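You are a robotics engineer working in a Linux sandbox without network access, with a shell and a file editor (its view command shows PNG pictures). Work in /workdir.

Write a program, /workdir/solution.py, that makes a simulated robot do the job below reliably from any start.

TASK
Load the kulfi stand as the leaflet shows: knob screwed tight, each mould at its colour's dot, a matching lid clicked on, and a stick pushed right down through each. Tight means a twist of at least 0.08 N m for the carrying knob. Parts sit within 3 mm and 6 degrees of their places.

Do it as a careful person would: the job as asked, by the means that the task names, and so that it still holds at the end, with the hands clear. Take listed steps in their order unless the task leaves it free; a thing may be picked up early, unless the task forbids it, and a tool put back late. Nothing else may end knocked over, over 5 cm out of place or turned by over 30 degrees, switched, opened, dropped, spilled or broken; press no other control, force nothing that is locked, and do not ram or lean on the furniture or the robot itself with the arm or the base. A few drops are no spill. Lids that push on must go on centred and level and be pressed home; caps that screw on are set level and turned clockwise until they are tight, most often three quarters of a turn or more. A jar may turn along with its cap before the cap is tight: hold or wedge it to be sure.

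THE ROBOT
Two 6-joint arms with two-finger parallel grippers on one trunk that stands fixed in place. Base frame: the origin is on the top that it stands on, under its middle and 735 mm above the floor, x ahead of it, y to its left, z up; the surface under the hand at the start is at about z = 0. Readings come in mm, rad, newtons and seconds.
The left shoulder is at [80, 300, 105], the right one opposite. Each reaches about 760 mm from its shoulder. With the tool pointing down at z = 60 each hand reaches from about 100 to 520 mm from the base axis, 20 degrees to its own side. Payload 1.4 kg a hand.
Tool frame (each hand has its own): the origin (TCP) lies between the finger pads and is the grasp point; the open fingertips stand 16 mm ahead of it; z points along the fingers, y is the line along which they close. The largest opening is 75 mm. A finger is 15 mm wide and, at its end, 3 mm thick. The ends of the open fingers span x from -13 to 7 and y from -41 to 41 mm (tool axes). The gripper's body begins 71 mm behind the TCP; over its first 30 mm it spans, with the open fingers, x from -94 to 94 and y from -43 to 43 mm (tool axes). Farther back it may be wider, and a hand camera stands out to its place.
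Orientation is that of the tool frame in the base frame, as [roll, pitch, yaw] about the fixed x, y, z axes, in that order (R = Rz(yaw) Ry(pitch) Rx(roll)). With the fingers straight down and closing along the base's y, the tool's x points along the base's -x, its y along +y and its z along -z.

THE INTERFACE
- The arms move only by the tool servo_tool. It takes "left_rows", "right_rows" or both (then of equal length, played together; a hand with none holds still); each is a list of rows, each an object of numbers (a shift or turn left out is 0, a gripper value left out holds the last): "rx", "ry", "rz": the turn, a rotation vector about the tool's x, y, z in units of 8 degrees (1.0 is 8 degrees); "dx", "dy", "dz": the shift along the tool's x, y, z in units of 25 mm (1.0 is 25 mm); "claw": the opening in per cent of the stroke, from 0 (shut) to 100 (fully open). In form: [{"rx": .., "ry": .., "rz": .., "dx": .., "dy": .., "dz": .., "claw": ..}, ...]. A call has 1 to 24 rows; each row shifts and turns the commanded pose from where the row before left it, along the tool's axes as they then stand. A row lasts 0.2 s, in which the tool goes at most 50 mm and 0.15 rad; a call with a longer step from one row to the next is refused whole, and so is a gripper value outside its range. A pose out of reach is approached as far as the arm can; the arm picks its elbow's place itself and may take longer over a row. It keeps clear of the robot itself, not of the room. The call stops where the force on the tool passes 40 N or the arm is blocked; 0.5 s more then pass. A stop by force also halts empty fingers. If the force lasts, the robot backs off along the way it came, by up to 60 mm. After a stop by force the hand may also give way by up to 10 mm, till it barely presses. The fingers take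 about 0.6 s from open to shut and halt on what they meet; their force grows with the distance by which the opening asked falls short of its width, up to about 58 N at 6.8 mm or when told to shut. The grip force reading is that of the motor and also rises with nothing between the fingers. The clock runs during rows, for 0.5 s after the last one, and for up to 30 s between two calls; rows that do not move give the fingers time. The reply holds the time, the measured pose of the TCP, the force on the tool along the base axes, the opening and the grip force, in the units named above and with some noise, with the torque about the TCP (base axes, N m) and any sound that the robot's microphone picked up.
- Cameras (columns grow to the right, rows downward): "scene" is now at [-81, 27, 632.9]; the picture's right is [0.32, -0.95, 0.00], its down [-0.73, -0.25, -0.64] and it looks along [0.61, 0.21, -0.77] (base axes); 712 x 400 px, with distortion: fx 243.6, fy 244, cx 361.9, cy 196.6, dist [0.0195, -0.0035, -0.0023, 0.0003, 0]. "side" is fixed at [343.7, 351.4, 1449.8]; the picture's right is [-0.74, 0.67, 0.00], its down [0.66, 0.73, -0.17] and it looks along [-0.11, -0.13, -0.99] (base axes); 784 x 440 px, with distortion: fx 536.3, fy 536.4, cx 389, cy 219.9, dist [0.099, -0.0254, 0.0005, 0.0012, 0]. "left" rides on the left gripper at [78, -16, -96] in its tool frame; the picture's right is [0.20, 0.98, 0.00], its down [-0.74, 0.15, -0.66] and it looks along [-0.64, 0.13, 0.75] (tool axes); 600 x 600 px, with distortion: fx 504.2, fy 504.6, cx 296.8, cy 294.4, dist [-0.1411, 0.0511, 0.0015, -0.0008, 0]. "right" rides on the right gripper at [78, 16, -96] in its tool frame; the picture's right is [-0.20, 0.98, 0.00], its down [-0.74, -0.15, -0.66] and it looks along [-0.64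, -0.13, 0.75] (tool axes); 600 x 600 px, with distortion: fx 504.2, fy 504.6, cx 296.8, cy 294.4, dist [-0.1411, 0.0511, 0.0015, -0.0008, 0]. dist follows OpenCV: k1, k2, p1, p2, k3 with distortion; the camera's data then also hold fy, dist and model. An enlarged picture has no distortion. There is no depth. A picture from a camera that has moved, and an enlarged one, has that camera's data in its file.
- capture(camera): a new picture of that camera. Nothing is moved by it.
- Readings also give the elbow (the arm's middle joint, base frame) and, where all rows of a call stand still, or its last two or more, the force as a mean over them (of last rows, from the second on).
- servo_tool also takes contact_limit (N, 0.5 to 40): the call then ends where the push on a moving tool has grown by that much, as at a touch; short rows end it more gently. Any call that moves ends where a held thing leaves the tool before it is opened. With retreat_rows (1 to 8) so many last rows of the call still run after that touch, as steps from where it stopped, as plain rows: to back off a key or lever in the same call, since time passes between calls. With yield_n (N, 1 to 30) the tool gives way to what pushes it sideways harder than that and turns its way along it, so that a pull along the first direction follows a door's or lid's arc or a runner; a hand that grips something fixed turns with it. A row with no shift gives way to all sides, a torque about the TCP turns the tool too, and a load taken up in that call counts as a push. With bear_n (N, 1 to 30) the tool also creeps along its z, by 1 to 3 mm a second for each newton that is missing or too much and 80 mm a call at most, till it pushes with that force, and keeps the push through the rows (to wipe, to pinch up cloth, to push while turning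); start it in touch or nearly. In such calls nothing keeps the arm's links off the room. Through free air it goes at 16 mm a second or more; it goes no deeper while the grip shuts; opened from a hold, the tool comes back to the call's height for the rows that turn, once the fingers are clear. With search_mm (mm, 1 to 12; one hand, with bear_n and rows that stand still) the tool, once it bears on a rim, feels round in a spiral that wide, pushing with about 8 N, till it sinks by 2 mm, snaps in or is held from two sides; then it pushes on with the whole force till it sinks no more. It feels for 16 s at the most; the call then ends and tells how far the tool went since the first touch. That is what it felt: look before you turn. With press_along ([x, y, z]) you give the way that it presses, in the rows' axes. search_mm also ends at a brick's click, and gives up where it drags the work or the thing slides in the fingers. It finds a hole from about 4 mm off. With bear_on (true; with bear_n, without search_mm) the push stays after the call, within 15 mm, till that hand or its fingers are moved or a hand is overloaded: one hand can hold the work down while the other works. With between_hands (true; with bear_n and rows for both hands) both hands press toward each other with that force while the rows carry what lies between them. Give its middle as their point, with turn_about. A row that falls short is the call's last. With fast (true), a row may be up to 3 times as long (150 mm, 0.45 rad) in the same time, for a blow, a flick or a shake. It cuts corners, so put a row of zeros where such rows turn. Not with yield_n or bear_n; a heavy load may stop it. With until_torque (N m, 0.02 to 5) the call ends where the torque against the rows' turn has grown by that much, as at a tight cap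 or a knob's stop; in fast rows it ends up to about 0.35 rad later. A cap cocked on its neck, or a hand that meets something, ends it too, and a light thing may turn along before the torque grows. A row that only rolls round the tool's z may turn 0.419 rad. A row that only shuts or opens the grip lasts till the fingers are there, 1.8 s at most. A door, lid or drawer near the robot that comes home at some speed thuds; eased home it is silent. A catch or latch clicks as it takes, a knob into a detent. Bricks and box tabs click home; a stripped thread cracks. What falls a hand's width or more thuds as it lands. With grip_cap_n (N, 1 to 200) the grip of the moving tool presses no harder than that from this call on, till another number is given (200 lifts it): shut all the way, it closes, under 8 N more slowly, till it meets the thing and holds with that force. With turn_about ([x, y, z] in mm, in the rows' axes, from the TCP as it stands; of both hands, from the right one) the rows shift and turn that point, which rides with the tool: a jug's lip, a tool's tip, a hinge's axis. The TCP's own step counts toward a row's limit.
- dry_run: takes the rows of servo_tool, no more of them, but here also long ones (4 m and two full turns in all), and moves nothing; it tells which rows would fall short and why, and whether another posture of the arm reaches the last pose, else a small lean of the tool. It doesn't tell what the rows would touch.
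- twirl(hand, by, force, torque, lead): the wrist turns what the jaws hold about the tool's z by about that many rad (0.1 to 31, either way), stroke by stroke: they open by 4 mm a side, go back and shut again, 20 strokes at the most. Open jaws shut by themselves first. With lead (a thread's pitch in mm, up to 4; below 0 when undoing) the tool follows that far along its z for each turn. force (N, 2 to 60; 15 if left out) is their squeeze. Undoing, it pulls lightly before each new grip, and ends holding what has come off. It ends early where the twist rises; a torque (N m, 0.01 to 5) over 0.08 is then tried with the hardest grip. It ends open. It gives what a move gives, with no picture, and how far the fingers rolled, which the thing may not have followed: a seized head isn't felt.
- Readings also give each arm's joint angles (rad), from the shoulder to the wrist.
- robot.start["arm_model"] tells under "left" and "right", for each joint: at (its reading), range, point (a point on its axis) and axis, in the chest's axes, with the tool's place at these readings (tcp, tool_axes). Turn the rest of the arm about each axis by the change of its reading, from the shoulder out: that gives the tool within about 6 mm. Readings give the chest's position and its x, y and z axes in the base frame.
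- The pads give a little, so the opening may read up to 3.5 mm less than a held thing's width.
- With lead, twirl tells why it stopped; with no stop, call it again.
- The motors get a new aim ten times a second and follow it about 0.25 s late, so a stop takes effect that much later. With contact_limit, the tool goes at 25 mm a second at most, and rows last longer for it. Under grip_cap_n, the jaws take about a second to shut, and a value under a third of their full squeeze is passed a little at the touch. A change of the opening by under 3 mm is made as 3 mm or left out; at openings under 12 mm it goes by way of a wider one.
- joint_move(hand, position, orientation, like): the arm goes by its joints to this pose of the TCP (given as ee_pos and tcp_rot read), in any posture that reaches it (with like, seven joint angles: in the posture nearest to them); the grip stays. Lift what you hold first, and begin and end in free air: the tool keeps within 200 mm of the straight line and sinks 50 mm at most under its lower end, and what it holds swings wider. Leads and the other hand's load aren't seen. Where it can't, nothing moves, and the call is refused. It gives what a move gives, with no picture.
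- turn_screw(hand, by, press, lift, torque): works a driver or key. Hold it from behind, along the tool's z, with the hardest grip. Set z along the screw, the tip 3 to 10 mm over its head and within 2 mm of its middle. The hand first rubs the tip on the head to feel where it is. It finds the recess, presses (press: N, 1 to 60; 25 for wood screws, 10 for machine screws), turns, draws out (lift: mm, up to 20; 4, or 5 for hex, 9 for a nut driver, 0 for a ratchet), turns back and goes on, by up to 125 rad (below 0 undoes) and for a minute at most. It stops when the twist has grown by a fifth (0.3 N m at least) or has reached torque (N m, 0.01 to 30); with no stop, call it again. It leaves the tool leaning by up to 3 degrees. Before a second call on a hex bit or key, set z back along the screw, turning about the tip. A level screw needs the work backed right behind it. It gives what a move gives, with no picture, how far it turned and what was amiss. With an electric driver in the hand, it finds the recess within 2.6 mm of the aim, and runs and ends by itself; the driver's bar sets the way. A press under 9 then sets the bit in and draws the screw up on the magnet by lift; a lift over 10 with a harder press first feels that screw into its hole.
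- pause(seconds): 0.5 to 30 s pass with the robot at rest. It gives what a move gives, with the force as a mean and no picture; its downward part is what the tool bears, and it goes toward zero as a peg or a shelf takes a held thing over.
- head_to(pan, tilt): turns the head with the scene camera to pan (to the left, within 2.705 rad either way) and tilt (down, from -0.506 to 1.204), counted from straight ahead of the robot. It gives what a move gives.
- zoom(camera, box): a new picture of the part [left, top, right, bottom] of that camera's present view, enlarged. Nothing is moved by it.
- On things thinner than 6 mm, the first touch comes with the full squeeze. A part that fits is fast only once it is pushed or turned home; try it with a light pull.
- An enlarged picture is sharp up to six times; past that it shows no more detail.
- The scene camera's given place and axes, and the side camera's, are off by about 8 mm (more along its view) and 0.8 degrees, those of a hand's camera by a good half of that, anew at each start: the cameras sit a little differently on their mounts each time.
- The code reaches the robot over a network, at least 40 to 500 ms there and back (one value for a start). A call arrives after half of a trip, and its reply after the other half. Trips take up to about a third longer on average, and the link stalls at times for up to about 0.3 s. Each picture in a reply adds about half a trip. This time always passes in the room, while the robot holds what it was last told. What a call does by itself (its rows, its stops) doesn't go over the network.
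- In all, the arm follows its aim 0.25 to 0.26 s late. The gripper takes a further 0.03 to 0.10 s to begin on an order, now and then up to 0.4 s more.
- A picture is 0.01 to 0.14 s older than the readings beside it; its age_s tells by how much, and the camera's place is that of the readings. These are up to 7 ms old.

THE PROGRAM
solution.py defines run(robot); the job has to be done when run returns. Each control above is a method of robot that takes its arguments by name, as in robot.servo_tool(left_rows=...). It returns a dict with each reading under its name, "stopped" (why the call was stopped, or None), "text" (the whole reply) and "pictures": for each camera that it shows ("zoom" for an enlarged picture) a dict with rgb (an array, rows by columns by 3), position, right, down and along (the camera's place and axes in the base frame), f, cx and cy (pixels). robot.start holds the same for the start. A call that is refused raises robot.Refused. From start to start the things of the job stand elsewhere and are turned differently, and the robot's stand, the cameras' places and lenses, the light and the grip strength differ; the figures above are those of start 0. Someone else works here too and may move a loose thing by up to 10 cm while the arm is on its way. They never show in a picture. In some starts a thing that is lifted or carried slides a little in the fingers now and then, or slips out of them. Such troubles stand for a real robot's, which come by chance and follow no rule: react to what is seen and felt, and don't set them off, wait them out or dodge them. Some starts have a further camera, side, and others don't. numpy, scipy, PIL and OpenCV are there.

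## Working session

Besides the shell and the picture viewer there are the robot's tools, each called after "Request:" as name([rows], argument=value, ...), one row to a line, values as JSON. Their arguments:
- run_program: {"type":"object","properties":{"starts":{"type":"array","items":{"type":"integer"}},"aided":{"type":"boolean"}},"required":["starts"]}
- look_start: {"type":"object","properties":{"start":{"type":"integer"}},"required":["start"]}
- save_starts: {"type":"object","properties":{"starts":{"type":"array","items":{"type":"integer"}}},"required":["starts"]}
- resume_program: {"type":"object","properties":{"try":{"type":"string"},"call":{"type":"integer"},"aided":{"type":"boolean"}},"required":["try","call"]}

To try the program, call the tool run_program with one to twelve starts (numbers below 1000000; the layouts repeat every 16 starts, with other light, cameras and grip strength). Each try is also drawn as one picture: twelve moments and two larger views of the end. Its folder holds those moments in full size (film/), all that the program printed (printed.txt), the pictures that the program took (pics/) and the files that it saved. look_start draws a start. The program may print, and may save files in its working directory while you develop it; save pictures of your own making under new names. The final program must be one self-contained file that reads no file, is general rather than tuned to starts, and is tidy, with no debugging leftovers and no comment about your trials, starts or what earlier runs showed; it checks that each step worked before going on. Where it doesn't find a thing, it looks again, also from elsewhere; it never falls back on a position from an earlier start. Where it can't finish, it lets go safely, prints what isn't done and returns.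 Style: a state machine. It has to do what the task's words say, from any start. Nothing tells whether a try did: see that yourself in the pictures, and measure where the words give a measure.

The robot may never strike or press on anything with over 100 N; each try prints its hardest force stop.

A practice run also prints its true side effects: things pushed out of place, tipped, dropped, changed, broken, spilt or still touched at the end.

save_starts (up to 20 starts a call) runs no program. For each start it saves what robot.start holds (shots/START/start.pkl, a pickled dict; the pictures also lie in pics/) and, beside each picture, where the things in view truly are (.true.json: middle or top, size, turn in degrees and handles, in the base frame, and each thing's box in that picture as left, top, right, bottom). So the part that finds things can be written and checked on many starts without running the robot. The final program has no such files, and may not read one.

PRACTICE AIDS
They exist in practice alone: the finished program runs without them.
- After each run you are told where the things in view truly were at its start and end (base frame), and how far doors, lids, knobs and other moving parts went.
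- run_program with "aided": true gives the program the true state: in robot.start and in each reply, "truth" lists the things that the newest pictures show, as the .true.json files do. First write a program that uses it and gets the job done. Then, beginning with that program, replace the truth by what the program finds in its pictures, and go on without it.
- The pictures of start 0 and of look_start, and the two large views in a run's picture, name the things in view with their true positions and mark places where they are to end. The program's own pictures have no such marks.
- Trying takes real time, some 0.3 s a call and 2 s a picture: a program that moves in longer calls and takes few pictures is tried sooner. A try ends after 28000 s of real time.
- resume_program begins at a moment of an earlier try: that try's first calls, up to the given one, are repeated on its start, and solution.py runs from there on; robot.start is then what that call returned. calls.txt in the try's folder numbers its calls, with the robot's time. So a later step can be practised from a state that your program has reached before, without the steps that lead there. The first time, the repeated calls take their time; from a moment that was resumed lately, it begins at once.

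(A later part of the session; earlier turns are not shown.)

```bash
cd /workdir && cat src/d_room.py src/e_arm.py
```

```text
# ---------------------------------------------------------------- the room

@dataclass(eq=False)
class Part:
    shape: Turned
    colour: str
    pose: Pose
    ring: int = None        # the ring that it stands in or over
    done: bool = False      # fitted and checked
    lost: bool = False      # not where it was last seen

    def __str__(self):
        return f"{self.colour} {self.shape.name}" if self.colour in FLAVOURS else self.shape.name


@dataclass(eq=False)
class Box:
    low: np.ndarray
    high: np.ndarray


class Room:
    """What is known of the table: the stand, the parts, and what else the hands must keep off."""

    CELL = 2.0
    CORNER = np.array([0.0, -560.0])

    def __init__(self):
        self.stand = None
        self.parts = []
        self.holders = []       # the mould rack and the stick block
        self.leaflet = np.inf, 0.0      # x of its foot, y of its near end
        self.basket = np.inf    # y of its near rim
        self.bare = np.zeros((280, 610), bool)

    def all(self, shape):
        return [part for part in self.parts if part.shape is shape]

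    def in_ring(self, shape, ring):
        return next((part for part in self.all(shape) if part.ring == ring), None)

    def seat(self, shape, ring):
        """Where a part of this shape belongs."""
        if shape is KNOB:
            return Pose(self.stand.at(KNOB_SEAT - DECK), self.stand.frame)
        if shape is MOULD:
            return Pose(self.stand.world(STAND.rings[ring] + UP * (MOULD_SEAT - DECK)), self.stand.frame)
        below = self.in_ring(MOULD, ring).pose if shape is LID else self.in_ring(LID, ring).pose
        return Pose(below.at(LID_SEAT if shape is LID else STICK_SEAT - LID_SEAT), below.frame)

    def cells(self):
        x, y = np.indices(self.bare.shape) * self.CELL + self.CORNER[:, None, None]
        return np.dstack([x, y, 0 * x])

    def note_table(self, view):
        """Mark where the view shows the bare table top."""
        cells = self.cells()
        blue = (view.paint("table", cells) > 0.9) & (sample(view.saturation, view.project(cells)) > 0.22)
        self.bare |= cv2.erode(blue.astype(np.uint8), np.ones((3, 3), np.uint8)) > 0

    def elbow_room(self, points):
        """How far the bare table top reaches round each point; parts that rest on it don't count."""
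        bare, cells = self.bare.copy(), self.cells()
        for part in self.parts:
            if part.pose.world(part.shape.hull)[:, 2].min() < BOARD / 2 and not part.lost:
                bare |= np.linalg.norm(cells - part.pose.world(part.shape.middle), axis=-1) < 34
        reach = cv2.distanceTransform(bare.astype(np.uint8), cv2.DIST_L2, 5) * self.CELL
        return sample(reach, (points[..., 1::-1] - self.CORNER[::-1]) / self.CELL)

    def note_fixtures(self):
        """Place the holders round their parts, the leaflet behind them and the basket beside them."""
        self.holders = []
        for shape, rim in ((MOULD, [38, 40, 0]), (STICK, [26, 26, 0])):
            feet = [p.pose.origin * [1, 1, 0] for p in self.all(shape) if lean(p.pose.axis) < 10 * DEG]
            feet = [foot for foot in feet if gap(foot, np.median(feet, 0)) < 130]
            if feet:
                self.holders.append(Box(np.min(feet, 0) - rim, np.max(feet, 0) + rim + UP * HOLDER))
                if shape is MOULD and len(feet) > 3:
                    self.basket = np.max(feet, 0)[1] + 70
        places = np.array([p.pose.origin for p in self.all(MOULD) + self.all(LID)] + [np.zeros(3)])
        self.leaflet = max(places[:, 0].max() + 35, self.stand.origin[0] + 118), self.stand.origin[1] + 270

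    def cylinders(self, ignore):
        """(pose, radius, height) of everything round."""
        found = [(p.pose, p.shape.radius + 0.5, p.shape.height) for p in self.parts
                 if p not in ignore and not p.lost]
        if STAND not in ignore:
            foot = upright(self.stand.origin * [1, 1, 0])
            found += [(foot, 94.0, DECK - 1.5), (foot, 5.0, POST_TOP)]
        return found

    def distance(self, points, ignore=(), beyond=40.0):
        """How far the points are from the nearest thing on the table; at most beyond."""
        flat = points.reshape(-1, 3)
        nearest = np.full(len(flat), beyond)
        low = np.flatnonzero(flat[:, 2] < KNOB_SEAT + 45 + beyond)
        x, y, z = flat[low].T
        for pose, radius, height in self.cylinders(ignore):
            ends = np.array([pose.origin, pose.at(height)])
            (x0, y0, _), (x1, y1, z1) = ends.min(0) - radius - beyond, ends.max(0) + radius + beyond
            near = low[(x > x0) & (x < x1) & (y > y0) & (y < y1) & (z < z1)]
            local = pose.local(flat[near])
            outside = np.maximum(np.hypot(local[:, 0], local[:, 1]) - radius,
                                 np.abs(local[:, 2] - height / 2) - height / 2)
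            nearest[near] = np.minimum(nearest[near], outside)
        for box in self.holders:
            if box not in ignore:
                nearest[low] = np.minimum(nearest[low], np.maximum(box.low - flat[low], flat[low] - box.high).max(1))
        return nearest.reshape(points.shape[:-1])

    def fence(self, points):
        """How far the points are from the leaflet, the basket, the trunk and the table's far side."""
        x, y, z = np.moveaxis(points, -1, 0)
        foot, end = self.leaflet
        leaflet = np.maximum(np.maximum((foot + 0.27 * z - x) * 0.96, end - y), z - 300)
        return np.min([leaflet, np.maximum(self.basket - y, z - 100), np.hypot(x, y) - 55, foot + 170 - x], 0)

    def cover(self, *ignore, below=-np.inf):
        """A test for points that are too low, or that things other than the ignored ones hide."""
        def hidden(points, eye):
            rays = points[:, None] + unit(eye - points)[:, None] * np.arange(1.0, 170, 4.5)[:, None]
            return (self.distance(rays, ignore, 0.0) < -0.7).any(1) | (points[:, 2] < below)
        return hidden


# ---------------------------------------------------------------- cameras and arms

def enlarge(robot, camera, start, direction, half_angle):
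    """An enlarged picture about a direction that is given in the camera's axes."""
    picture = start["pictures"][camera]
    size = np.array(picture["rgb"].shape[1::-1], float)
    half = np.clip(half_angle * picture["f"] / size[1], 1 / 12, 0.5) * size
    middle = direction[:2] / max(direction[2], 1e-3) * picture["f"] + [picture["cx"], picture["cy"]]
    middle = np.clip(middle, half, size - half)
    box = [float(value) for value in (*(middle - half), *(middle + half))]
    return robot.zoom(camera=camera, box=box)["pictures"]["zoom"]


class Head:
    """The scene camera. errors holds the turn and the shift by which it is off its stated pose."""

    SPREAD = np.r_[np.full(3, 0.8 * DEG), np.full(3, 8.0)]

    def __init__(self, robot):
        self.robot, self.errors = robot, np.zeros(6)
        self.stated = camera_pose(robot.start["pictures"]["scene"])

    @staticmethod
    def camera(stated, errors):
        return stated[0] + errors[3:], stated[1] @ turn(errors[:3])

    def correct(self, errors):
        self.errors = errors

    def look(self, point, size):
        eye, frame = self.camera(self.stated, self.errors)
        direction = (point - eye) @ frame
        picture = enlarge(self.robot, "scene", self.robot.start, direction, size / 2 / direction[2])
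        self.stated = camera_pose(picture)
        view = View(picture, *self.camera(self.stated, self.errors))
        view.source = self, self.stated
        return view


def hand_spheres(opening):
    """Centres and radii of spheres that cover the gripper and its camera, in the tool frame."""
    spheres = []
    for z in (14.5, 10, 4, -3, -11, -20, -29, -39, -50, -62):
        back, front, thick = (np.interp(z, FINGER_Z, edge) for edge in (FINGER_BACK, FINGER_FRONT, FINGER_THICK))
        r = min(thick / 2, 9)
        for x in np.linspace(back + r, front - r, 2 + int((front - back) / (6 + 2 * r))):
            for y in {r, thick - r}:
                spheres += [(x, side * (opening / 2 + y), z, r) for side in (-1, 1)]
    spheres += [(x, y, -82, 13) for x in np.linspace(-84, 0, 6) for y in np.linspace(-35, 35, 5)]
    spheres += [(-46, 0, z, 34) for z in (-115, -140)] + [(-82, 0, -103, 16)]
    spheres += [(x, 0, -123 + 0.16 * x, 14) for x in (0, 20, 40, 60)]
    spheres = np.array(spheres)
    return spheres[:, :3], spheres[:, 3]


class Arm:
    """An arm with its hand camera.

    errors holds the six joints' offsets from their readings, the turn and the shift of the
    camera on its mount, and the shift of the arm's foot. Postures and poses here are the
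    true ones, with these applied.
    """

    SPREAD = np.r_[np.array([0.7, 0.7, 1, 2.5, 2, 2, 0.4, 0.4, 0.4]) * DEG, 3, 3, 5, 11, 1.5, 1.5]
    STROKE = 75.0

    def __init__(self, robot, hand, room):
        self.robot, self.hand, self.room = robot, hand, room
        model, chest = robot.start["arm_model"][hand], np.array(robot.start["chest position"])
        self.stated, self.chain = Chain(model, chest), Chain(model, chest)
        eye, frame = camera_pose(robot.start["pictures"][hand])
        tool = Pose(model["tcp"] + chest, Rotation.from_matrix(np.array(model["tool_axes"]).T).as_matrix())
        self.mount = Pose(tool.local(eye), tool.frame.T @ frame)
        self.errors = np.zeros(15)
        self.other = self.load = self.hold = None
        self.random = np.random.default_rng(0)
        self.read(robot.start)

    # What it is and sees

    def read(self, reply):
        self.reply, self.opening = reply, reply[f"{self.hand}_opening"]
        self.reading = self.chain.angles(reply[f"{self.hand}_joint angles"])
        frame = Rotation.from_euler("xyz", reply[f"{self.hand}_tcp_rot"]).as_matrix()
        finer = self.stated.inverse(np.array(reply[f"{self.hand}_ee_pos"]), frame)
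        if np.abs(finer - self.reading).max() < 0.02:
            self.reading = finer
        if self.load:
            self.load.pose = carried(self.hold, *self.pose)

    @property
    def posture(self):
        return self.reading + self.errors[:6]

    @property
    def pose(self):
        return self.chain.forward(self.posture)

    def lens(self, errors):
        return Pose(self.mount.origin + errors[9:12], self.mount.frame @ turn(errors[6:9]))

    def camera(self, reading, errors):
        pose = carried(self.lens(errors), *self.stated.forward(reading + errors[:6]))
        return pose.origin + errors[12:], pose.frame

    def correct(self, errors):
        self.errors, self.chain.base = errors, self.stated.base + errors[12:]

    def look(self, point, size):
        """A picture from the hand that spans size mm about the point."""
        eye, frame = self.camera(self.reading, self.errors)
        direction = (point - eye) @ frame
        picture = enlarge(self.robot, self.hand, self.robot.start, direction, size / 2 / max(direction[2], 1))
        eye, frame = camera_pose(picture)
        axes = frame @ self.mount.frame.T
        self.reading = self.stated.inverse(eye - axes @ self.mount.origin, axes)
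        tool, lens, opening = Pose(*self.pose), self.lens(self.errors).origin, self.opening
        view = View(picture, *self.camera(self.reading, self.errors),
                    hides=lambda points: behind_fingers(tool.local(points), lens, opening))
        view.source = self, self.reading
        return view

    # Where it can go

    def postures(self, tcp, frame):
        """The postures for these poses, and how far each is from a joint's limit."""
        q = self.chain.inverse(tcp, frame)
        return np.nan_to_num(q), self.chain.slack(q - self.errors[:6])

    def bones(self, q):
        """Centres of spheres of 42 mm that cover the wrist and the forearm."""
        joints = self.chain.joints(q)
        forearm = [joints[..., 1:2, :] * share + joints[..., 2:3, :] * (1 - share) for share in (0.25, 0.5)]
        return np.concatenate([joints[..., 2:, :]] + forearm, -2)

    def clearance(self, q, opening, ignore=(), with_load=True, floor=BOARD):
        """The least gap between this arm with its load and anything else, for each posture."""
        centres, radii = hand_spheres(opening)
        centres, radii = np.vstack([centres, self.mount.origin + [7, 0, -9]]), np.r_[radii, 22]
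        if self.load:
            ignore = (*ignore, self.load)
            if with_load:
                hull = self.hold.world(self.load.shape.hull)
                centres, radii = np.vstack([centres, hull]), np.r_[radii, np.ones(len(hull))]
        tcp, frame = self.chain.forward(q)
        hand = tcp[:, None] + centres @ frame.transpose(0, 2, 1)
        bones = self.bones(q)
        points, sizes = np.concatenate([hand, bones], 1), np.r_[radii, np.full(bones.shape[1], 42)]
        free = np.minimum(self.room.distance(points, ignore, 66.0), self.room.fence(points))
        free = np.minimum(free, points[..., 2] - floor + 3)
        for centre in (*self.other.bones(self.other.posture), self.other.pose[0] + 50 * UP):
            free = np.minimum(free, np.linalg.norm(points - centre, axis=-1) - 110)
        shoulder, elbow = self.chain.joints(q)[:, :2].transpose(1, 0, 2)
        for centre in (self.chain.base + 40 * UP, shoulder, (2 * shoulder + elbow) / 3, (shoulder + 2 * elbow) / 3):
            own = np.linalg.norm(hand - centre[..., None, :], axis=-1) - 48
            free[:, :len(radii)] = np.minimum(free[:, :len(radii)], own)
        return (free - sizes).min(1)

    def sight(self, tcp, frame, point, ignore=()):
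        """How freely the camera sees the point from each pose, in mm."""
        eyes = tcp + frame @ self.mount.origin
        rays = point + (eyes - point)[:, None] * np.linspace(0.15, 1, 24)[:, None]
        return np.minimum(self.room.distance(rays, (*ignore, self.load)), self.room.fence(rays)).min(1)

    @staticmethod
    def effort(a, b):
        """Roughly how far the hand moves between two postures, in mm."""
        return np.linalg.norm((a - b) * [330, 330, 330, 200, 200, 110], axis=-1)

    def route(self, goal, opening, margin=10.0):
        """Postures that lead to the goal on straight lines in joint space, clear of everything."""
        start = self.posture
        ends = np.array([start, goal])
        room_at_ends = self.clearance(ends, opening)

        def passable(a, b):
            line = np.linspace(a, b, 3 + int(self.effort(a, b) / 9))
            needed = np.minimum(room_at_ends - 0.7 + self.effort(line[:, None], ends) / 15, margin).min(1)
            return all((self.clearance(line[part], opening) > needed[part]).all()
                       for part in (slice(1, None, 4), slice(None)))

        if passable(start, goal):
            return [goal]
        tcp, frame = self.chain.forward(ends)
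        share = self.random.choice([0, 0, 0.25, 0.5, 0.75, 1, 1], (500, 1))
        between, axes = self.chain.forward(start + share * (goal - start))
        scale = self.random.uniform(0, 1, (500, 1))
        places = between + self.random.normal(0, 70, (500, 3)) * scale ** 2 * [1, 1, 0]
        places[:, 2] += self.random.uniform(10, 150, 500)
        outward = np.cross(unit((places - self.chain.base) * [1, 1, 0]), UP)
        vias, slack = self.postures(places, turn(outward * scale * 25 * DEG) @ axes)
        vias = vias[slack > 0.03]
        vias = vias[self.clearance(vias, opening) > margin]
        vias = vias[np.argsort(self.effort(start, vias) + self.effort(vias, goal))][:140]
        near_start, near_goal = [], []
        for via in vias:
            leaves, arrives = passable(start, via), passable(via, goal)
            if leaves and arrives:
                return [via, goal]
            pairs = [(via, b) for b in near_goal] * leaves + [(a, via) for a in near_start] * arrives
            for a, b in sorted(pairs, key=lambda pair: -min(self.chain.forward(np.array(pair))[0][:, 2]))[:3]:
                if passable(a, b):
                    return [a, b, goal]
            near_start += [via] * leaves
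            near_goal += [via] * arrives
        if margin > 5:
            return self.route(goal, opening, 4.0)
        raise Trouble(f"the {self.hand} arm finds no free way")

    # How it moves

    def rows(self, postures, step):
        """Rows for the servo that lead through the postures, gently at both ends."""
        corners = np.vstack([self.posture, postures]) - self.errors[:6]
        line = np.vstack([np.linspace(a, b, 30) for a, b in zip(corners, corners[1:])])
        tcp, frame = self.chain.forward(line)
        lengths = np.maximum(np.linalg.norm(np.diff(tcp, axis=0), axis=1) / step,
                             angle_between(frame[1:], frame[:-1]) / 0.12)
        along = np.r_[0, np.cumsum(lengths + 1e-9)]
        count = int(np.ceil(along[-1]))
        marks = np.r_[0, np.arange(count) + 0.5, count] if count > 1 else np.array([0, 1])
        line = np.column_stack([np.interp(marks * along[-1] / count, along, joint) for joint in line.T])
        tcp, frame = self.chain.forward(line)
        shifts = np.einsum("ni,nij->nj", np.diff(tcp, axis=0), frame[:-1]) / 25
        turns = Rotation.from_matrix(frame[:-1].transpose(0, 2, 1) @ frame[1:]).as_rotvec() / (8 * DEG)
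        return [dict(zip(("dx", "dy", "dz", "rx", "ry", "rz"), map(float, row)))
                for row in np.hstack([shifts, turns])]

    def servo(self, rows, **options):
        """Play the rows; returns why they were stopped, or None."""
        for first in range(0, len(rows), 24):
            self.read(self.robot.servo_tool(**{f"{self.hand}_rows": rows[first:first + 24]}, **options))
            if self.reply["stopped"]:
                return self.reply["stopped"]
        return None

    def travel(self, goal, opening=None):
        """Go to a posture round all obstacles; an empty hand takes the opening on its way."""
        for via in self.route(goal, max(self.opening, opening or 0)):
            rows = self.rows([via], 22 if self.load else 32)
            if opening:
                rows[0]["claw"] = 100 * opening / self.STROKE
            if self.servo(rows):
                raise Trouble(f"the {self.hand} arm was stopped on its way")

    def slide(self, tcp, frame, step=15.0, **options):
        """Go straight to a pose; returns why the move was stopped, or None."""
        here, axes = self.pose
        rotation = Rotation.from_matrix(frame @ axes.T).as_rotvec()
        shares = np.linspace(0, 1, 7 + int(np.linalg.norm(rotation) / 0.1))[1:, None]
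        line, slack = self.postures(here + shares * (tcp - here), turn(shares * rotation) @ axes)
        if slack.min() < -0.02:
            raise Trouble(f"the {self.hand} arm cannot reach")
        return self.servo(self.rows(line, step), **options)

    def creep(self, tcp, frame, touch=22):
        """Go slowly to a pose unless something is in the way; returns how far it fell short.

        Friction in the joints can pass for a touch, so a stop counts only when it recurs.
        """
        for attempt in range(4):
            before = self.pose[0]
            stopped = self.slide(tcp, frame, 5.0, contact_limit=touch)
            if not stopped or (attempt and np.linalg.norm(self.pose[0] - before) < 1.5):
                break
        return float(np.linalg.norm(tcp - self.pose[0]))

    def settle(self, tcp, frame, within=0.7):
        """Go to a pose near by, and correct what the soft joints leave of the way."""
        tip = self.hold.origin if self.load else np.array([0, 0, 12.0])
        for _ in range(7):
            here, axes = self.pose
            off = tcp + frame @ tip - here - axes @ tip
            LOG('settle', off, angle_between(frame, axes) / DEG)  #dev
            if np.hypot(off[0], off[1]) < within and abs(off[2]) < 2 * within and angle_between(frame, axes) < 1.2 * DEG:
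                return
            share = 1.0 if np.linalg.norm(off) > 3 else 0.8
            rotation = Rotation.from_matrix(frame @ axes.T).as_rotvec()
            if self.slide(here + share * (tcp - here), turn(share * rotation) @ axes, 8.0):
                raise Trouble(f"the {self.hand} arm was stopped")

    def jaws(self, opening, **options):
        self.servo([{"claw": 100 * min(opening / self.STROKE, 1)}], **options)
```

```bash
cd /workdir && cat src/f_cal.py src/g_look.py src/h_hand.py
```

```text
# ---------------------------------------------------------------- calibration

class Calibration:
    """Finds the errors of both arms and of the head from sightings of things that stood still."""

    def __init__(self, room, cameras):
        self.room, self.cameras = room, cameras
        self.sightings, self.tips = [], []

    def add_fingers(self, arm):
        """Note where the hand camera sees its own open fingertips."""
        tool = Pose(*arm.pose)
        view = arm.look(tool.at(8), 100)
        view.hides = None
        pose = best_fit(view, FINGERS, tool, (4, 4, 0.1 * DEG))
        SHOW(view, [(FINGERS, pose)], f'fingers {tool.local(pose.origin)}', None, tool)  #dev
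        if pose.support > 0.75:
            self.tips.append((arm, (pose.origin - view.eye) @ view.frame))

    def add(self, view, landmark, pose):
        """Note a free fit of the stand or of an upright part."""
        point = pose.origin if landmark is STAND else pose.at(landmark.shape.height * 0.9)
        self.sightings.append((*view.source, landmark, (point - view.eye) @ view.frame, view.frame.T @ pose.frame))

    def solve(self, level_spread=20.0):
        """level_spread is how closely the parts are held to the height of the table or a board."""
        parts = list(dict.fromkeys(s[2] for s in self.sightings if s[2] is not STAND))
        spread = np.concatenate([camera.SPREAD for camera in self.cameras])
        bounds = np.cumsum([len(camera.SPREAD) for camera in self.cameras])
        stand = self.room.stand
        first = np.r_[np.concatenate([camera.errors for camera in self.cameras]) / spread,
                      stand.origin[:2], np.arctan2(stand.frame[1, 0], stand.frame[0, 0]) / DEG,
                      np.ravel([part.pose.origin for part in parts])]
        groups = []
        for camera in self.cameras:
            own = [s for s in self.sightings if s[0] is camera]
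            if own:
                states = [s[1] for s in own]
                state = np.array(states) if isinstance(camera, Arm) else tuple(map(np.array, zip(*states)))
                index = np.array([len(parts) if s[2] is STAND else parts.index(s[2]) for s in own])
                groups.append((camera, state, index, np.array([s[3] for s in own]), np.array([s[4] for s in own])))
        heights = np.array([part.shape.height * 0.9 for part in parts] + [0.0])

        def unpack(x):
            errors = dict(zip(self.cameras, np.split(x[:bounds[-1]] * spread, bounds[:-1])))
            x0, y0, yaw = x[bounds[-1]:bounds[-1] + 3]
            feet = np.vstack([x[bounds[-1] + 3:].reshape(-1, 3), [x0, y0, DECK]])
            return errors, feet, turn(UP * yaw * DEG)

        def misses(x):
            errors, feet, axes = unpack(x)
            levels = feet[:-1, 2]
            terms = [x[:bounds[-1]], (levels - np.where(levels > BOARD / 2, BOARD, 0)) / level_spread]
            for camera, state, index, seen, seen_axes in groups:
                eyes, frames = camera.camera(state, errors[camera])
                off = np.einsum("ni,nij->nj", (feet + heights[:, None] * UP)[index] - eyes, frames) - seen
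                reach = np.linalg.norm(seen, axis=1, keepdims=True)
                deep = (off * seen / reach).sum(1, keepdims=True)
                terms += [(off - deep * seen / reach) / (0.2 + 0.001 * reach), deep / (0.2 + 0.005 * reach)]
                whole = index == len(parts)
                if whole.any():
                    twist = Rotation.from_matrix(frames[whole] @ seen_axes[whole] @ axes.T).as_rotvec()
                    terms.append(twist / (0.0008 * DEG * reach[whole]))
            terms += [(arm.lens(errors[arm]).local(np.zeros(3)) - seen) / [0.2, 0.3, 0.7] for arm, seen in self.tips]
            return np.concatenate([term.ravel() for term in terms])

        def robust(x):
            terms = misses(x)
            data = terms[bounds[-1]:]
            return np.r_[terms[:bounds[-1]], data / (1 + (data / 2) ** 2) ** 0.25]

        solution = least_squares(robust, first, method="lm", max_nfev=40 * len(first))
        errors, feet, axes = unpack(solution.x)
        for camera in self.cameras:
            camera.correct(errors[camera])
        for part, foot in zip(parts, feet):
            part.pose = upright(foot)
        self.room.stand = Pose(feet[-1], axes)
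        LOG('calib n', len(self.sightings), 'rms', np.sqrt(np.mean(misses(solution.x)[bounds[-1]:] ** 2)), 'stand', feet[-1], *[np.r_[e[:9] / DEG, e[9:]].round(1) if len(e) > 6 else '' for e in errors.values()], 'levels', feet[:-1, 2].round(1))  #dev


# ---------------------------------------------------------------- finding things

COUNTS = {KNOB: 1, MOULD: 6, LID: 6, STICK: 6}


def resting_ways(shape, usual):
    """(axes, height of the middle) for the ways in which a part stands, or else may lie."""
    if usual:
        levels = (0, BOARD) if shape is LID else (BOARD,) if shape is STICK else (BOARD, 0)
        return [(np.eye(3), level + shape.height / 2) for level in levels]
    tilt, height, count = {LID: (25, 19, 8), MOULD: (83.5, 22, 24), KNOB: (72, 17, 16), STICK: (90, 10, 48)}[shape]
    return [(turn(heading(angle) * tilt * DEG), height) for angle in np.arange(count) * 2 * np.pi / count]


class Eyes:
    """Finds, measures and keeps track of the stand and the parts."""

    def __init__(self, robot, room, arms):
        self.robot, self.room, self.arms = robot, room, arms
        self.head = Head(robot)
        self.calibration = Calibration(room, [*arms, self.head])

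    def stand_in(self, view, centre, radius):
        """The stand as the view shows it, turned to match what is known of it."""
        pose = find_stand(view, centre, radius)
        if pose and self.room.stand and pose.frame[:, 0] @ self.room.stand.frame[:, 0] < 0:
            pose.frame = pose.frame @ turn(UP * np.pi)
        SHOW(view, [(STAND, pose)], 'stand')  #dev
        return pose

    def check_stand(self, arm, point):
        """Measure the stand afresh from where the hand is now."""
        room = self.room
        view = arm.look(point, 170)
        pose = fit([view], STAND, room.stand, (3, 2, 0.7 * DEG), room.cover(STAND))
        SHOW(view, [(STAND, pose)], 'check stand', room.cover(STAND), room.stand)  #dev
        if pose.support < 0.4:
            raise Trouble("the stand is not where it was")
        room.stand = pose

    def cover(self, shape, pose, *ignore):
        """What hides a part; one that stands as high as the boards may be in a holder."""
        racked = shape in (MOULD, STICK) and abs(pose.origin[2] - BOARD) < 6 and lean(pose.axis) < 10 * DEG
        return self.room.cover(*ignore, below=HOLDER if racked else -np.inf)

    def measure(self, view, part, radius, spread):
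        """The part's pose if the view shows it within radius of where it should be, else None."""
        guess = part.pose
        hidden = self.cover(part.shape, guess, part)
        places = grid_around(guess.origin, radius, 2.0)
        scores = scan(view, part.shape, guess.frame, places, hidden)
        starts = [guess] + [Pose(places[scores.argmax()], guess.frame)] * bool(scores.max() > 0.1)
        pose = None
        for start in starts:
            if pose is None or (pose.support < 0.85 and gap(start.origin, pose.origin) > 1.5):
                found = best_fit(view, part.shape, start, spread, hidden)
                pose = max(pose or found, found, key=lambda p: p.support)
        good = pose.support > 0.5 and self.colour(view, part.shape, pose) == part.colour
        SHOW(view, [(part.shape, pose)], f'{part} {good}', hidden, guess)  #dev
        return pose if good else None

    def in_sight(self, view, part):
        points = part.pose.world(part.shape.hull)
        points = points[part.pose.local(points)[:, 2] > part.shape.height - 30]
        return (view.shows(points) & ~self.room.cover(part)(points, view.eye)).mean() > 0.85

    def review(self, view, shapes, radius):
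        """Measure the loose parts that the view should show, and return those that it does."""
        seen = []
        for part in self.room.parts:
            if part.shape in shapes and part.ring is None and not part.lost and self.in_sight(view, part):
                pose = self.measure(view, part, radius, self.resting(part, 10))
                part.lost = pose is None
                if pose:
                    part.pose = pose
                    seen.append(part)
        return seen

    @staticmethod
    def resting(part, level):
        """How far a resting part may be from where it is thought to be, for a fit."""
        if part.shape is STICK:
            return level, 1.5, 1.5 * DEG
        return level, level, (1.5 if lean(part.pose.axis) < 7 * DEG else 4) * DEG

    @staticmethod
    def colour(view, shape, pose):
        skin = pose.world(shape.skin)
        skin = skin[view.shows(skin)]
        names = FLAVOURS if shape.colour == "any" else [shape.colour]
        shares = {name: view.paint(name, skin).sum() / max(len(skin), 1) for name in names}
        best = max(shares, key=shares.get)
        return best if shares[best] > 0.3 else None

    @staticmethod
    def vivid(view, shape, pose, colour):
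        """Whether the part has a stronger colour than furniture and print of the same hue."""
        if shape is STICK:
            end = visible_outline(view, STICK, pose, lambda points, eye: pose.local(points)[:, 2] < 112.6)
            pixels = view.project(end[0])
            edges = view.nearest_edges(pixels, view.normals(*end), np.full(len(pixels), 1.0))[1] if len(pixels) else [0]
            LOG('vivid stick', np.mean(edges), sample(view.value, view.project(pose.world(shape.skin))).mean())  #dev
            return np.mean(edges) > 0.7 and sample(view.value, view.project(pose.world(shape.skin))).mean() > 0.25
        if shape is not MOULD:
            return True
        side = pose.world(shape.skin[6:])
        side = side[view.shows(side)]
        level = {"orange": 0.66, "pink": 0.36, "green": 0.36}[colour]
        LOG('vivid', colour, np.median(sample(view.saturation, view.project(side))) if len(side) else None)  #dev
        return len(side) > 2 and np.median(sample(view.saturation, view.project(side))) > level

    def missing(self, shape):
        return COUNTS[shape] - sum(not part.lost for part in self.room.all(shape))

    def discover(self, view, shape, usual=True):
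        """Add the parts of this shape that the view shows and that are not known yet."""
        cells = np.stack(np.meshgrid(np.arange(50, 500, 2.5), np.arange(-520, 620, 2.5), [0.0]), -1).reshape(-1, 3)
        cells, leads = cells[self.room.fence(cells) > -5], []
        for frame, height in resting_ways(shape, usual) if self.missing(shape) > 0 else ():
            middles = cells + UP * height
            places = middles[view.covers(middles + frame @ shape.middle * 0.8, 8)] - frame @ shape.middle
            hidden = self.cover(shape, Pose(UP * height - frame @ shape.middle, frame))
            scores = scan(view, shape, frame, places, hidden) if len(places) else np.zeros(1)
            for _ in range(8):
                best = scores.argmax()
                if scores[best] > 0.28:
                    leads.append((scores[best], Pose(places[best], frame)))
                    scores[np.linalg.norm(places - places[best], axis=1) < 22] = 0
        for score, guess in sorted(leads, key=lambda lead: -lead[0])[:24]:
            if self.missing(shape) <= 0 or self.taken(view, shape, guess):
                continue
            hidden = self.cover(shape, guess)
            pose = best_fit(view, shape, guess, (8, 2 if shape is STICK else 6, (2 if usual else 12) * DEG), hidden)
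            colour = self.colour(view, shape, pose)
            good = pose.support > 0.62 and colour and self.vivid(view, shape, pose, colour)
            SHOW(view, [(shape, pose)], f'discover {shape.name} {colour} {score:.2f} {bool(good)}', hidden, guess)  #dev
            if good:
                self.admit(shape, colour, pose)

    def taken(self, view, shape, pose):
        """Whether known parts fill this place, or cover it in the view."""
        middle = pose.world(shape.middle)
        if self.room.distance(middle, self.room.holders) < 8:
            return True
        return self.room.cover()(pose.world(shape.skin), view.eye).mean() > 0.5

    def admit(self, shape, colour, pose):
        """Take a newly found part for a lost one of its kind, or add it."""
        alike = [part for part in self.room.all(shape) if part.colour == colour]
        lost = [part for part in alike if part.lost]
        if lost:
            part = min(lost, key=lambda part: gap(part.pose.origin, pose.origin))
            part.pose, part.lost, part.ring, part.done = pose, False, None, False
        elif len(alike) < (2 if colour in FLAVOURS else COUNTS[shape]):
            self.room.parts.append(Part(shape, colour, pose))

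    def vantage(self, arm, point, azimuth=None, tilt=15 * DEG, lowest=175.0):
        """Bring the hand camera to where it sees the point well, from about this direction."""
        if azimuth is None:
            azimuth = np.arctan2(*(point - arm.chain.base)[1::-1])
        turns, tilts, rays, heights = (a.ravel() for a in np.meshgrid(
            np.arange(-120, 121, 15) * DEG, np.arange(0, 46, 5) * DEG, np.array([21, 27, 34]) * DEG,
            lowest + np.array([0, 20, 45])))
        frames = tool_frame(azimuth + turns, tilts)
        lens, aside = frames @ arm.mount.origin, np.full(len(rays), -arm.mount.origin[1] / 200)
        sights = np.einsum("nij,nj->ni", frames, np.column_stack([-np.sin(rays), aside, np.cos(rays)]))
        tcp = point - lens + sights * ((heights + lens[:, 2] - point[2]) / sights[:, 2])[:, None]
        q, slack = arm.postures(tcp, frames)
        cost = (np.abs(turns) + 2 * np.abs(tilts - tilt) + 2 * np.abs(rays - 21 * DEG)) / DEG + (heights - lowest) / 2
        able = np.flatnonzero(slack > 0.06)
        able = able[np.argsort(cost[able])][:250]
        able = able[arm.clearance(q[able], arm.STROKE) > 18] if len(able) else able
        if not len(able):
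            return False
        blind = arm.sight(tcp[able], frames[able], point + 25 * UP, [STAND]) < 3
        arm.travel(q[able[np.argmin(cost[able] + 60 * blind)]], None if arm.load else arm.STROKE)
        return True


# ---------------------------------------------------------------- taking and setting down

@dataclass
class Grip:
    """How a part is taken: the point of its axis at height comes to the point pad of the tool."""

    height: float
    pad: tuple
    tilts: tuple        # angles in degrees between the fingers and the part's axis, best first
    width: float
    opening: float
    force: float
    hover: float        # how far above it the hand first looks
    lift: float


GRIPS = {KNOB: Grip(19.5, (0, 0, 0), (0,), 28.7, 46, 30, 45, 30),
         MOULD: Grip(81, (-2, 0, 0), (20, 25, 15), 41.6, 58, 30, 40, 50),
         LID: Grip(7.5, (0.5, 0, 12.5), (12, 18, 6, 24, 0), 49, 63, 40, 40, 35),
         STICK: Grip(99, (-2, 0, 0), (26, 30, 22), 7, 26, 50, 42, 50)}
SPINS = turn(np.outer(np.arange(0, 360, 7.5) * DEG, UP))


def tool_for(hold, pose):
    """The TCP and tool axes that bring a part with this hold to this pose."""
    frame = pose.frame @ hold.frame.T
    return pose.origin - frame @ hold.origin, frame


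def aligned(pose, frame):
    """The same place and axis as pose, with the spin about the axis taken from frame."""
    return Pose(pose.origin, swing(frame[:, 2], pose.axis) @ frame, pose.support)


class Hands:
    """Takes parts and sets them down, with a look before and after each step."""

    def __init__(self, room, eyes):
        self.room, self.eyes = room, eyes

    def rate(self, arm, tcp, frames, rise, opening, ignore, floor):
        """A cost for coming down on each tool pose from rise above it; infinite where it can't be done."""
        cost = np.zeros(len(tcp))
        postures, slack = zip(*(arm.postures(tcp + UP * rise * share, frames) for share in (0, 0.3, 0.65, 1)))
        slack = np.min(slack, 0)
        able = slack > 0.005
        if able.any():
            free = np.min([arm.clearance(q[able], opening, ignore, False, floor) for q in postures], 0)
            cost[able] = np.where(free > 1, 5 * np.maximum(14 - free, 0), np.inf)
        cost += 250 * np.maximum(0.12 - slack, 0) + arm.effort(postures[-1], arm.posture) / 60
        return np.where(able, cost + np.abs(postures[0][:, 5]) * 8, np.inf)

    def plan_grip(self, arm, part):
        """The hold to aim for, and the part's axes turned about its own axis to suit it."""
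        grip, pose = GRIPS[part.shape], part.pose
        lying = lean(pose.axis) > 50 * DEG
        point, plans = pose.at(grip.height), []
        floor = 0.0 if point[2] < 24 and pose.world(part.shape.hull)[:, 2].min() < BOARD / 2 else BOARD
        for rank, tilt in enumerate((-45, -50, -55, -60) if lying else grip.tilts):
            axes = tool_frame(0, tilt * DEG).T
            hold = Pose(grip.pad - axes[:, 2] * grip.height, axes)
            frames = pose.frame @ SPINS @ axes.T
            tcp = point - frames @ grip.pad
            cost = self.rate(arm, tcp, frames, grip.hover, grip.opening, [part], floor) + 8 * rank
            cost += 200 * np.abs(frames[:, 2, 1]) + 40 * (arm.sight(tcp, frames, point, [part]) < 2)
            if floor == 0:
                tips = tcp[:, None] + np.array([[0, 1, 0], [0, -1, 0]]) * (grip.opening / 2 + 2) @ frames.mT
                cost += 6 * (10 - self.room.elbow_room(tips).min(1).clip(0, 10))
            plans.append((cost.min(), hold, pose.frame @ SPINS[cost.argmin()]))
        cost, hold, frame = min(plans, key=lambda plan: plan[0])
        LOG('plan_grip', str(part), 'cost', cost, 'tilt', lean(-hold.axis) / DEG)  #dev
        if cost == np.inf:
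            raise Trouble(f"the {arm.hand} hand cannot get at the {part}")
        return hold, frame

    def sight(self, arm, part, radius, spread):
        """Measure a part afresh with the hand camera."""
        shape = part.shape
        view = arm.look(part.pose.world(shape.middle), 2 * max(shape.radius, shape.height / 2.4) + 2 * radius + 25)
        pose = self.eyes.measure(view, part, radius, spread)
        if pose is None:
            part.lost = True
            raise Trouble(f"the {part} is not where it was")
        part.pose = aligned(pose, part.pose.frame)

    def take(self, arm, part):
        grip = GRIPS[part.shape]
        for _ in range(3):
            hold, part.pose.frame = self.plan_grip(arm, part)
            expected = part.pose
            arm.travel(arm.postures(*tool_for(hold, expected.raised(grip.hover)))[0], grip.opening)
            self.sight(arm, part, 20, self.eyes.resting(part, 6))
            if gap(part.pose.origin, expected.origin) < 8:
                break
        arm.settle(*tool_for(hold, part.pose.raised(grip.hover * 0.7)), within=2)
        arm.creep(*tool_for(hold, part.pose))
        self.sight(arm, part, 4, self.eyes.resting(part, 2))
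        tcp, frame = tool_for(hold, part.pose)
        LOG('take off', (tcp - arm.pose[0]) @ frame)  #dev
        if np.linalg.norm(tcp - arm.pose[0]) > 9:
            raise Trouble(f"the hand was stopped short of the {part}")
        arm.settle(tcp, frame, within=1)
        tool = Pose(*arm.pose)
        arm.jaws(0, grip_cap_n=grip.force)
        if abs(arm.opening - grip.width + 1.5) > 4:
            raise Trouble(f"the fingers did not close on the {part}")
        arm.load, part.ring = part, None
        arm.hold = Pose(tool.local(part.pose.origin), tool.frame.T @ part.pose.frame)
        arm.hold.origin[1] -= arm.hold.at(grip.height)[1]
        arm.creep(tcp + UP * grip.lift, frame)
        self.inspect(arm)

    def inspect(self, arm):
        """Measure how the part lies in the fingers."""
        part = arm.load
        self.sight(arm, part, 4, (1.0, 2.5, 1.5 * DEG) if part.shape is STICK else (3, 3, 4 * DEG))
        tool = Pose(*arm.pose)
        arm.hold = Pose(tool.local(part.pose.origin), tool.frame.T @ part.pose.frame)
        LOG('hold', arm.hold.at(GRIPS[part.shape].height), arm.hold.axis / DEG)  #dev

    def bring(self, arm, target, hover, ignore):
        """Carry the part to hover above a pose; returns its axes there."""
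        part, grip = arm.load, GRIPS[arm.load.shape]
        frames = target.frame @ SPINS @ arm.hold.frame.T
        tcp = target.origin - frames @ arm.hold.origin
        cost = self.rate(arm, tcp, frames, hover, grip.width + 12, ignore, 0.0)
        cost += 40 * (arm.sight(tcp + UP * hover, frames, target.origin + UP * hover * 0.7, [STAND, *ignore]) < 2)
        LOG('bring', str(part), 'cost', cost.min())  #dev
        if cost.min() == np.inf:
            raise Trouble(f"the {arm.hand} hand cannot bring the {part} to its place")
        arm.travel(arm.postures(tcp[cost.argmin()] + UP * hover, frames[cost.argmin()])[0])
        self.inspect(arm)

    def aim(self, arm, target):
        """The tool pose that brings the held part to the target without spinning it."""
        return tool_for(arm.hold, aligned(target, arm.load.pose.frame))

    def let_go(self, arm, rise):
        """Open the fingers and draw the hand up off the part."""
        part = arm.load
        arm.load = None
        arm.jaws(GRIPS[part.shape].width + 12)
        tcp, frame = arm.pose
        arm.creep(tcp + UP * rise, frame)

    def set_down(self, arm, place):
        """Stand the held part on the table."""
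        part, target = arm.load, upright(place)
        self.bring(arm, target, 20, [])
        arm.settle(*self.aim(arm, target.raised(6)), within=1)
        arm.creep(*self.aim(arm, target.raised(-0.5)))
        self.let_go(arm, GRIPS[part.shape].hover)
        self.sight(arm, part, 8, (6, 3, 3 * DEG))
```

```bash
cd /workdir && cat dev/devpart.py build.py replay.py dev/ed.py; wc runs/014_start2/log.txt
```

```text
# ================================================================ dev only
import os, pickle, time, traceback, glob
np.set_printoptions(precision=2, suppress=True, linewidth=200, legacy='1.25')
DEV = dict(n=0, log=None, shots=0, t0=time.time(), truth=None, time=0)
def LOG(*a):
    if DEV['log'] is None: DEV['log'] = open('log.txt', 'w')
    print('%d|%.0f' % (DEV['n'], DEV['time']), *[round(float(x), 2) if isinstance(x, (float, np.floating)) else x for x in a], file=DEV['log'], flush=True)
def SHOW(view, items, text, hidden=None, guess=None):
    sh, po = items[0]
    if po is None: LOG('see', text, None); return
    LOG('see', text, 'sup', po.support, po.origin, 'lean', lean(po.axis) / DEG, *(('d', po.world(sh.middle) - guess.world(sh.middle)) if guess else ()))
    if not DEV.get('draw'): return
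    im = view.rgb[..., ::-1].copy()
    P, T = visible_outline(view, sh, po, hidden)
    for u in view.project(P): cv2.circle(im, (int(u[0] * 16), int(u[1] * 16)), 16, (255, 0, 0) if sh.name in ('mould', 'lid') else (0, 0, 255), -1, cv2.LINE_AA, 4)
    cv2.putText(im, '%d %s %.2f' % (DEV['n'], text, po.support), (4, 20), 0, 0.7, (0, 255, 255), 2)
    DEV['shots'] += 1; os.makedirs('fits', exist_ok=True); cv2.imwrite('fits/%04d_%03d.jpg' % (DEV['n'], DEV['shots'] % 1000), im)
def TRUTH(job):
    pickle.dump([(s[0].hand if hasattr(s[0],"hand") else "head", s[1], "stand" if s[2] is STAND else (str(s[2]), s[2].shape.height, s[2].pose.origin.copy()), s[3], s[4]) for s in job.eyes.calibration.sightings], open("sight.pkl", "wb"))
    T = DEV['truth'] or []
    for p in job.room.parts:
        c = p.pose.world(p.shape.middle); t = min(T, key=lambda t: np.linalg.norm(c - t['centre']), default=None)
        LOG('part', str(p), c, 'lean', lean(p.pose.axis) / DEG, 'err', c - t['centre'] if t and np.linalg.norm(c - t['centre']) < 30 else None)
class Recorder:
    """Logs calls; replays the first `upto` calls of an earlier try from its record."""
    def __init__(self, robot, source=None, upto=0):
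        self.robot, self.source, self.upto, self.old = robot, source, upto, []
        if source:
            f = open(source + '/rec.pkl', 'rb')
            while True:
                try: self.old.append(pickle.load(f))
                except Exception: break
        self.out = open('rec.pkl', 'wb'); self.Refused = getattr(robot, 'Refused', RuntimeError)
        self.start = self.keep('start', {}, self.recall(0) if source else robot.start)
        DEV['truth'] = self.start.get('truth')
    def recall(self, n):
        name, kw, r = self.old[n]; r = dict(r); pics = {}
        for k, p in r.get('pictures', {}).items():
            f = p['file'] if os.path.isabs(p['file']) else self.source + '/' + p['file']
            if k == 'zoom' and not os.path.isabs(p['file']):
                later = sum('zoom' in o[2].get('pictures', {}) and not os.path.isabs(o[2]['pictures']['zoom']['file']) for o in self.old[n:])
                f = sorted(glob.glob(self.source + '/pics/*_zoom.png'), key=lambda f: int(os.path.basename(f).split('_')[0]))[-later]
            pics[k] = dict(p, rgb=cv2.imread(f)[..., ::-1].copy(), file=f)
        return dict(r, pictures=pics)
    def keep(self, name, kw, r):
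        lean_r = dict(r, pictures={k: dict({a: b for a, b in p.items() if a != 'rgb'}, file=p.get('file') or 'pics/%03d_%s.png' % (DEV['n'], k)) for k, p in (r.get('pictures') or {}).items()})
        pickle.dump((name, kw, lean_r), self.out); self.out.flush(); return r
    def __getattr__(self, name):
        def call(**kw):
            DEV['n'] += 1
            if DEV['n'] <= self.upto:
                if DEV['n'] >= len(self.old) or self.old[DEV['n']][0] != name: raise SystemExit('replay ends at %d (%s)' % (DEV['n'], name))
                r = self.recall(DEV['n'])
            else: r = getattr(self.robot, name)(**kw)
            DEV['time'] = r.get('time', DEV['time'])
            if name != 'zoom':
                h = 'left' if 'left_rows' in kw or kw.get('hand') == 'left' else 'right'
                extra = [l for l in r['text'].split('\n') if l and not l.startswith(('left_', 'right_', 'time:', 'chest', 'head pan', 'truth', 'left joints allow', 'right joints allow'))]
                LOG('  ', name[:5], h[0], len(kw.get(h + '_rows', ())), {k: v for k, v in kw.items() if 'rows' not in k} or '', r.get(h + '_ee_pos'), 'F', r.get(h + '_ft_force'), 'T', r.get(h + '_wrist_torque'), 'o', r.get(h + '_opening'), r.get(h + '_grasp_force'), (r.get('stopped') or '')[:70], ' '.join(extra)[:300])
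            for t in r.get('truth') or ():
                key = (t['name'], tuple(t['centre']), t.get('tilt'), t.get('turned', t.get('turn', t.get('yaw'))) if 'knob' in t['name'] else '')
                if key not in DEV.setdefault('known', set()) and DEV['n'] > 12: LOG('     truth', *key)
                DEV['known'].add(key)
            return self.keep(name, kw, r)
        return call
_run = run
def run(robot):
    try: _run(Recorder(robot, *RESUME))
    except Exception: LOG(traceback.format_exc()); print(traceback.format_exc()[-500:])
    LOG('END real', time.time() - DEV['t0'], 'cpu', time.process_time())
import glob,sys,re
def text(final=False,resume=()):
    s=''.join(open(f).read() for f in sorted(glob.glob('/workdir/src/*.py')))
    if final: return ''.join(l for l in s.splitlines(True) if not l.rstrip().endswith('#dev'))
    return s+open('/workdir/dev/devpart.py').read()+f'RESUME = {resume!r}\n'
if __name__=='__main__':
    a=sys.argv[1:]
    s=text(True) if a==['final'] else text(False,(sorted(glob.glob(f'/workdir/runs/{a[0]}*'))[0],int(a[1])) if a else ())
    compile(s,'solution.py','exec'); open('/workdir/solution.py','w').write(s); print(len(s.splitlines()),'lines')
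import sys,os,glob,shutil,build
src=sorted(glob.glob(f'/workdir/runs/{sys.argv[1]}*'))[0]; upto=int(sys.argv[2]) if len(sys.argv)>2 else 10**6
shutil.rmtree('/tmp/rp',ignore_errors=True); os.makedirs('/tmp/rp'); os.chdir('/tmp/rp')
s=build.text(False,(src,upto)); open('/tmp/rp/sol.py','w').write(s); G={'__name__':'sol'}
import types; m=types.ModuleType('sol'); sys.modules['sol']=m
exec(compile(s,'/tmp/rp/sol.py','exec'),m.__dict__); m.DEV['draw']=True
class Dead:
    Refused=RuntimeError
    def __getattr__(s,n): raise SystemExit('replay over')
m.run(Dead())
def ed(f,*pairs):
    p='/workdir/'+f; s=open(p).read()
    for a,b in zip(pairs[::2],pairs[1::2]):
        assert s.count(a)==1,(s.count(a),a)
        s=s.replace(a,b)
    open(p,'w').write(s)
def between(f,a,b,new):
    p='/workdir/'+f; s=open(p).read(); i=s.index(a); j=s.index(b,i) if b else len(s)
    open(p,'w').write(s[:i]+new+s[j:])
  533  8344 46914 runs/014_start2/log.txt
```

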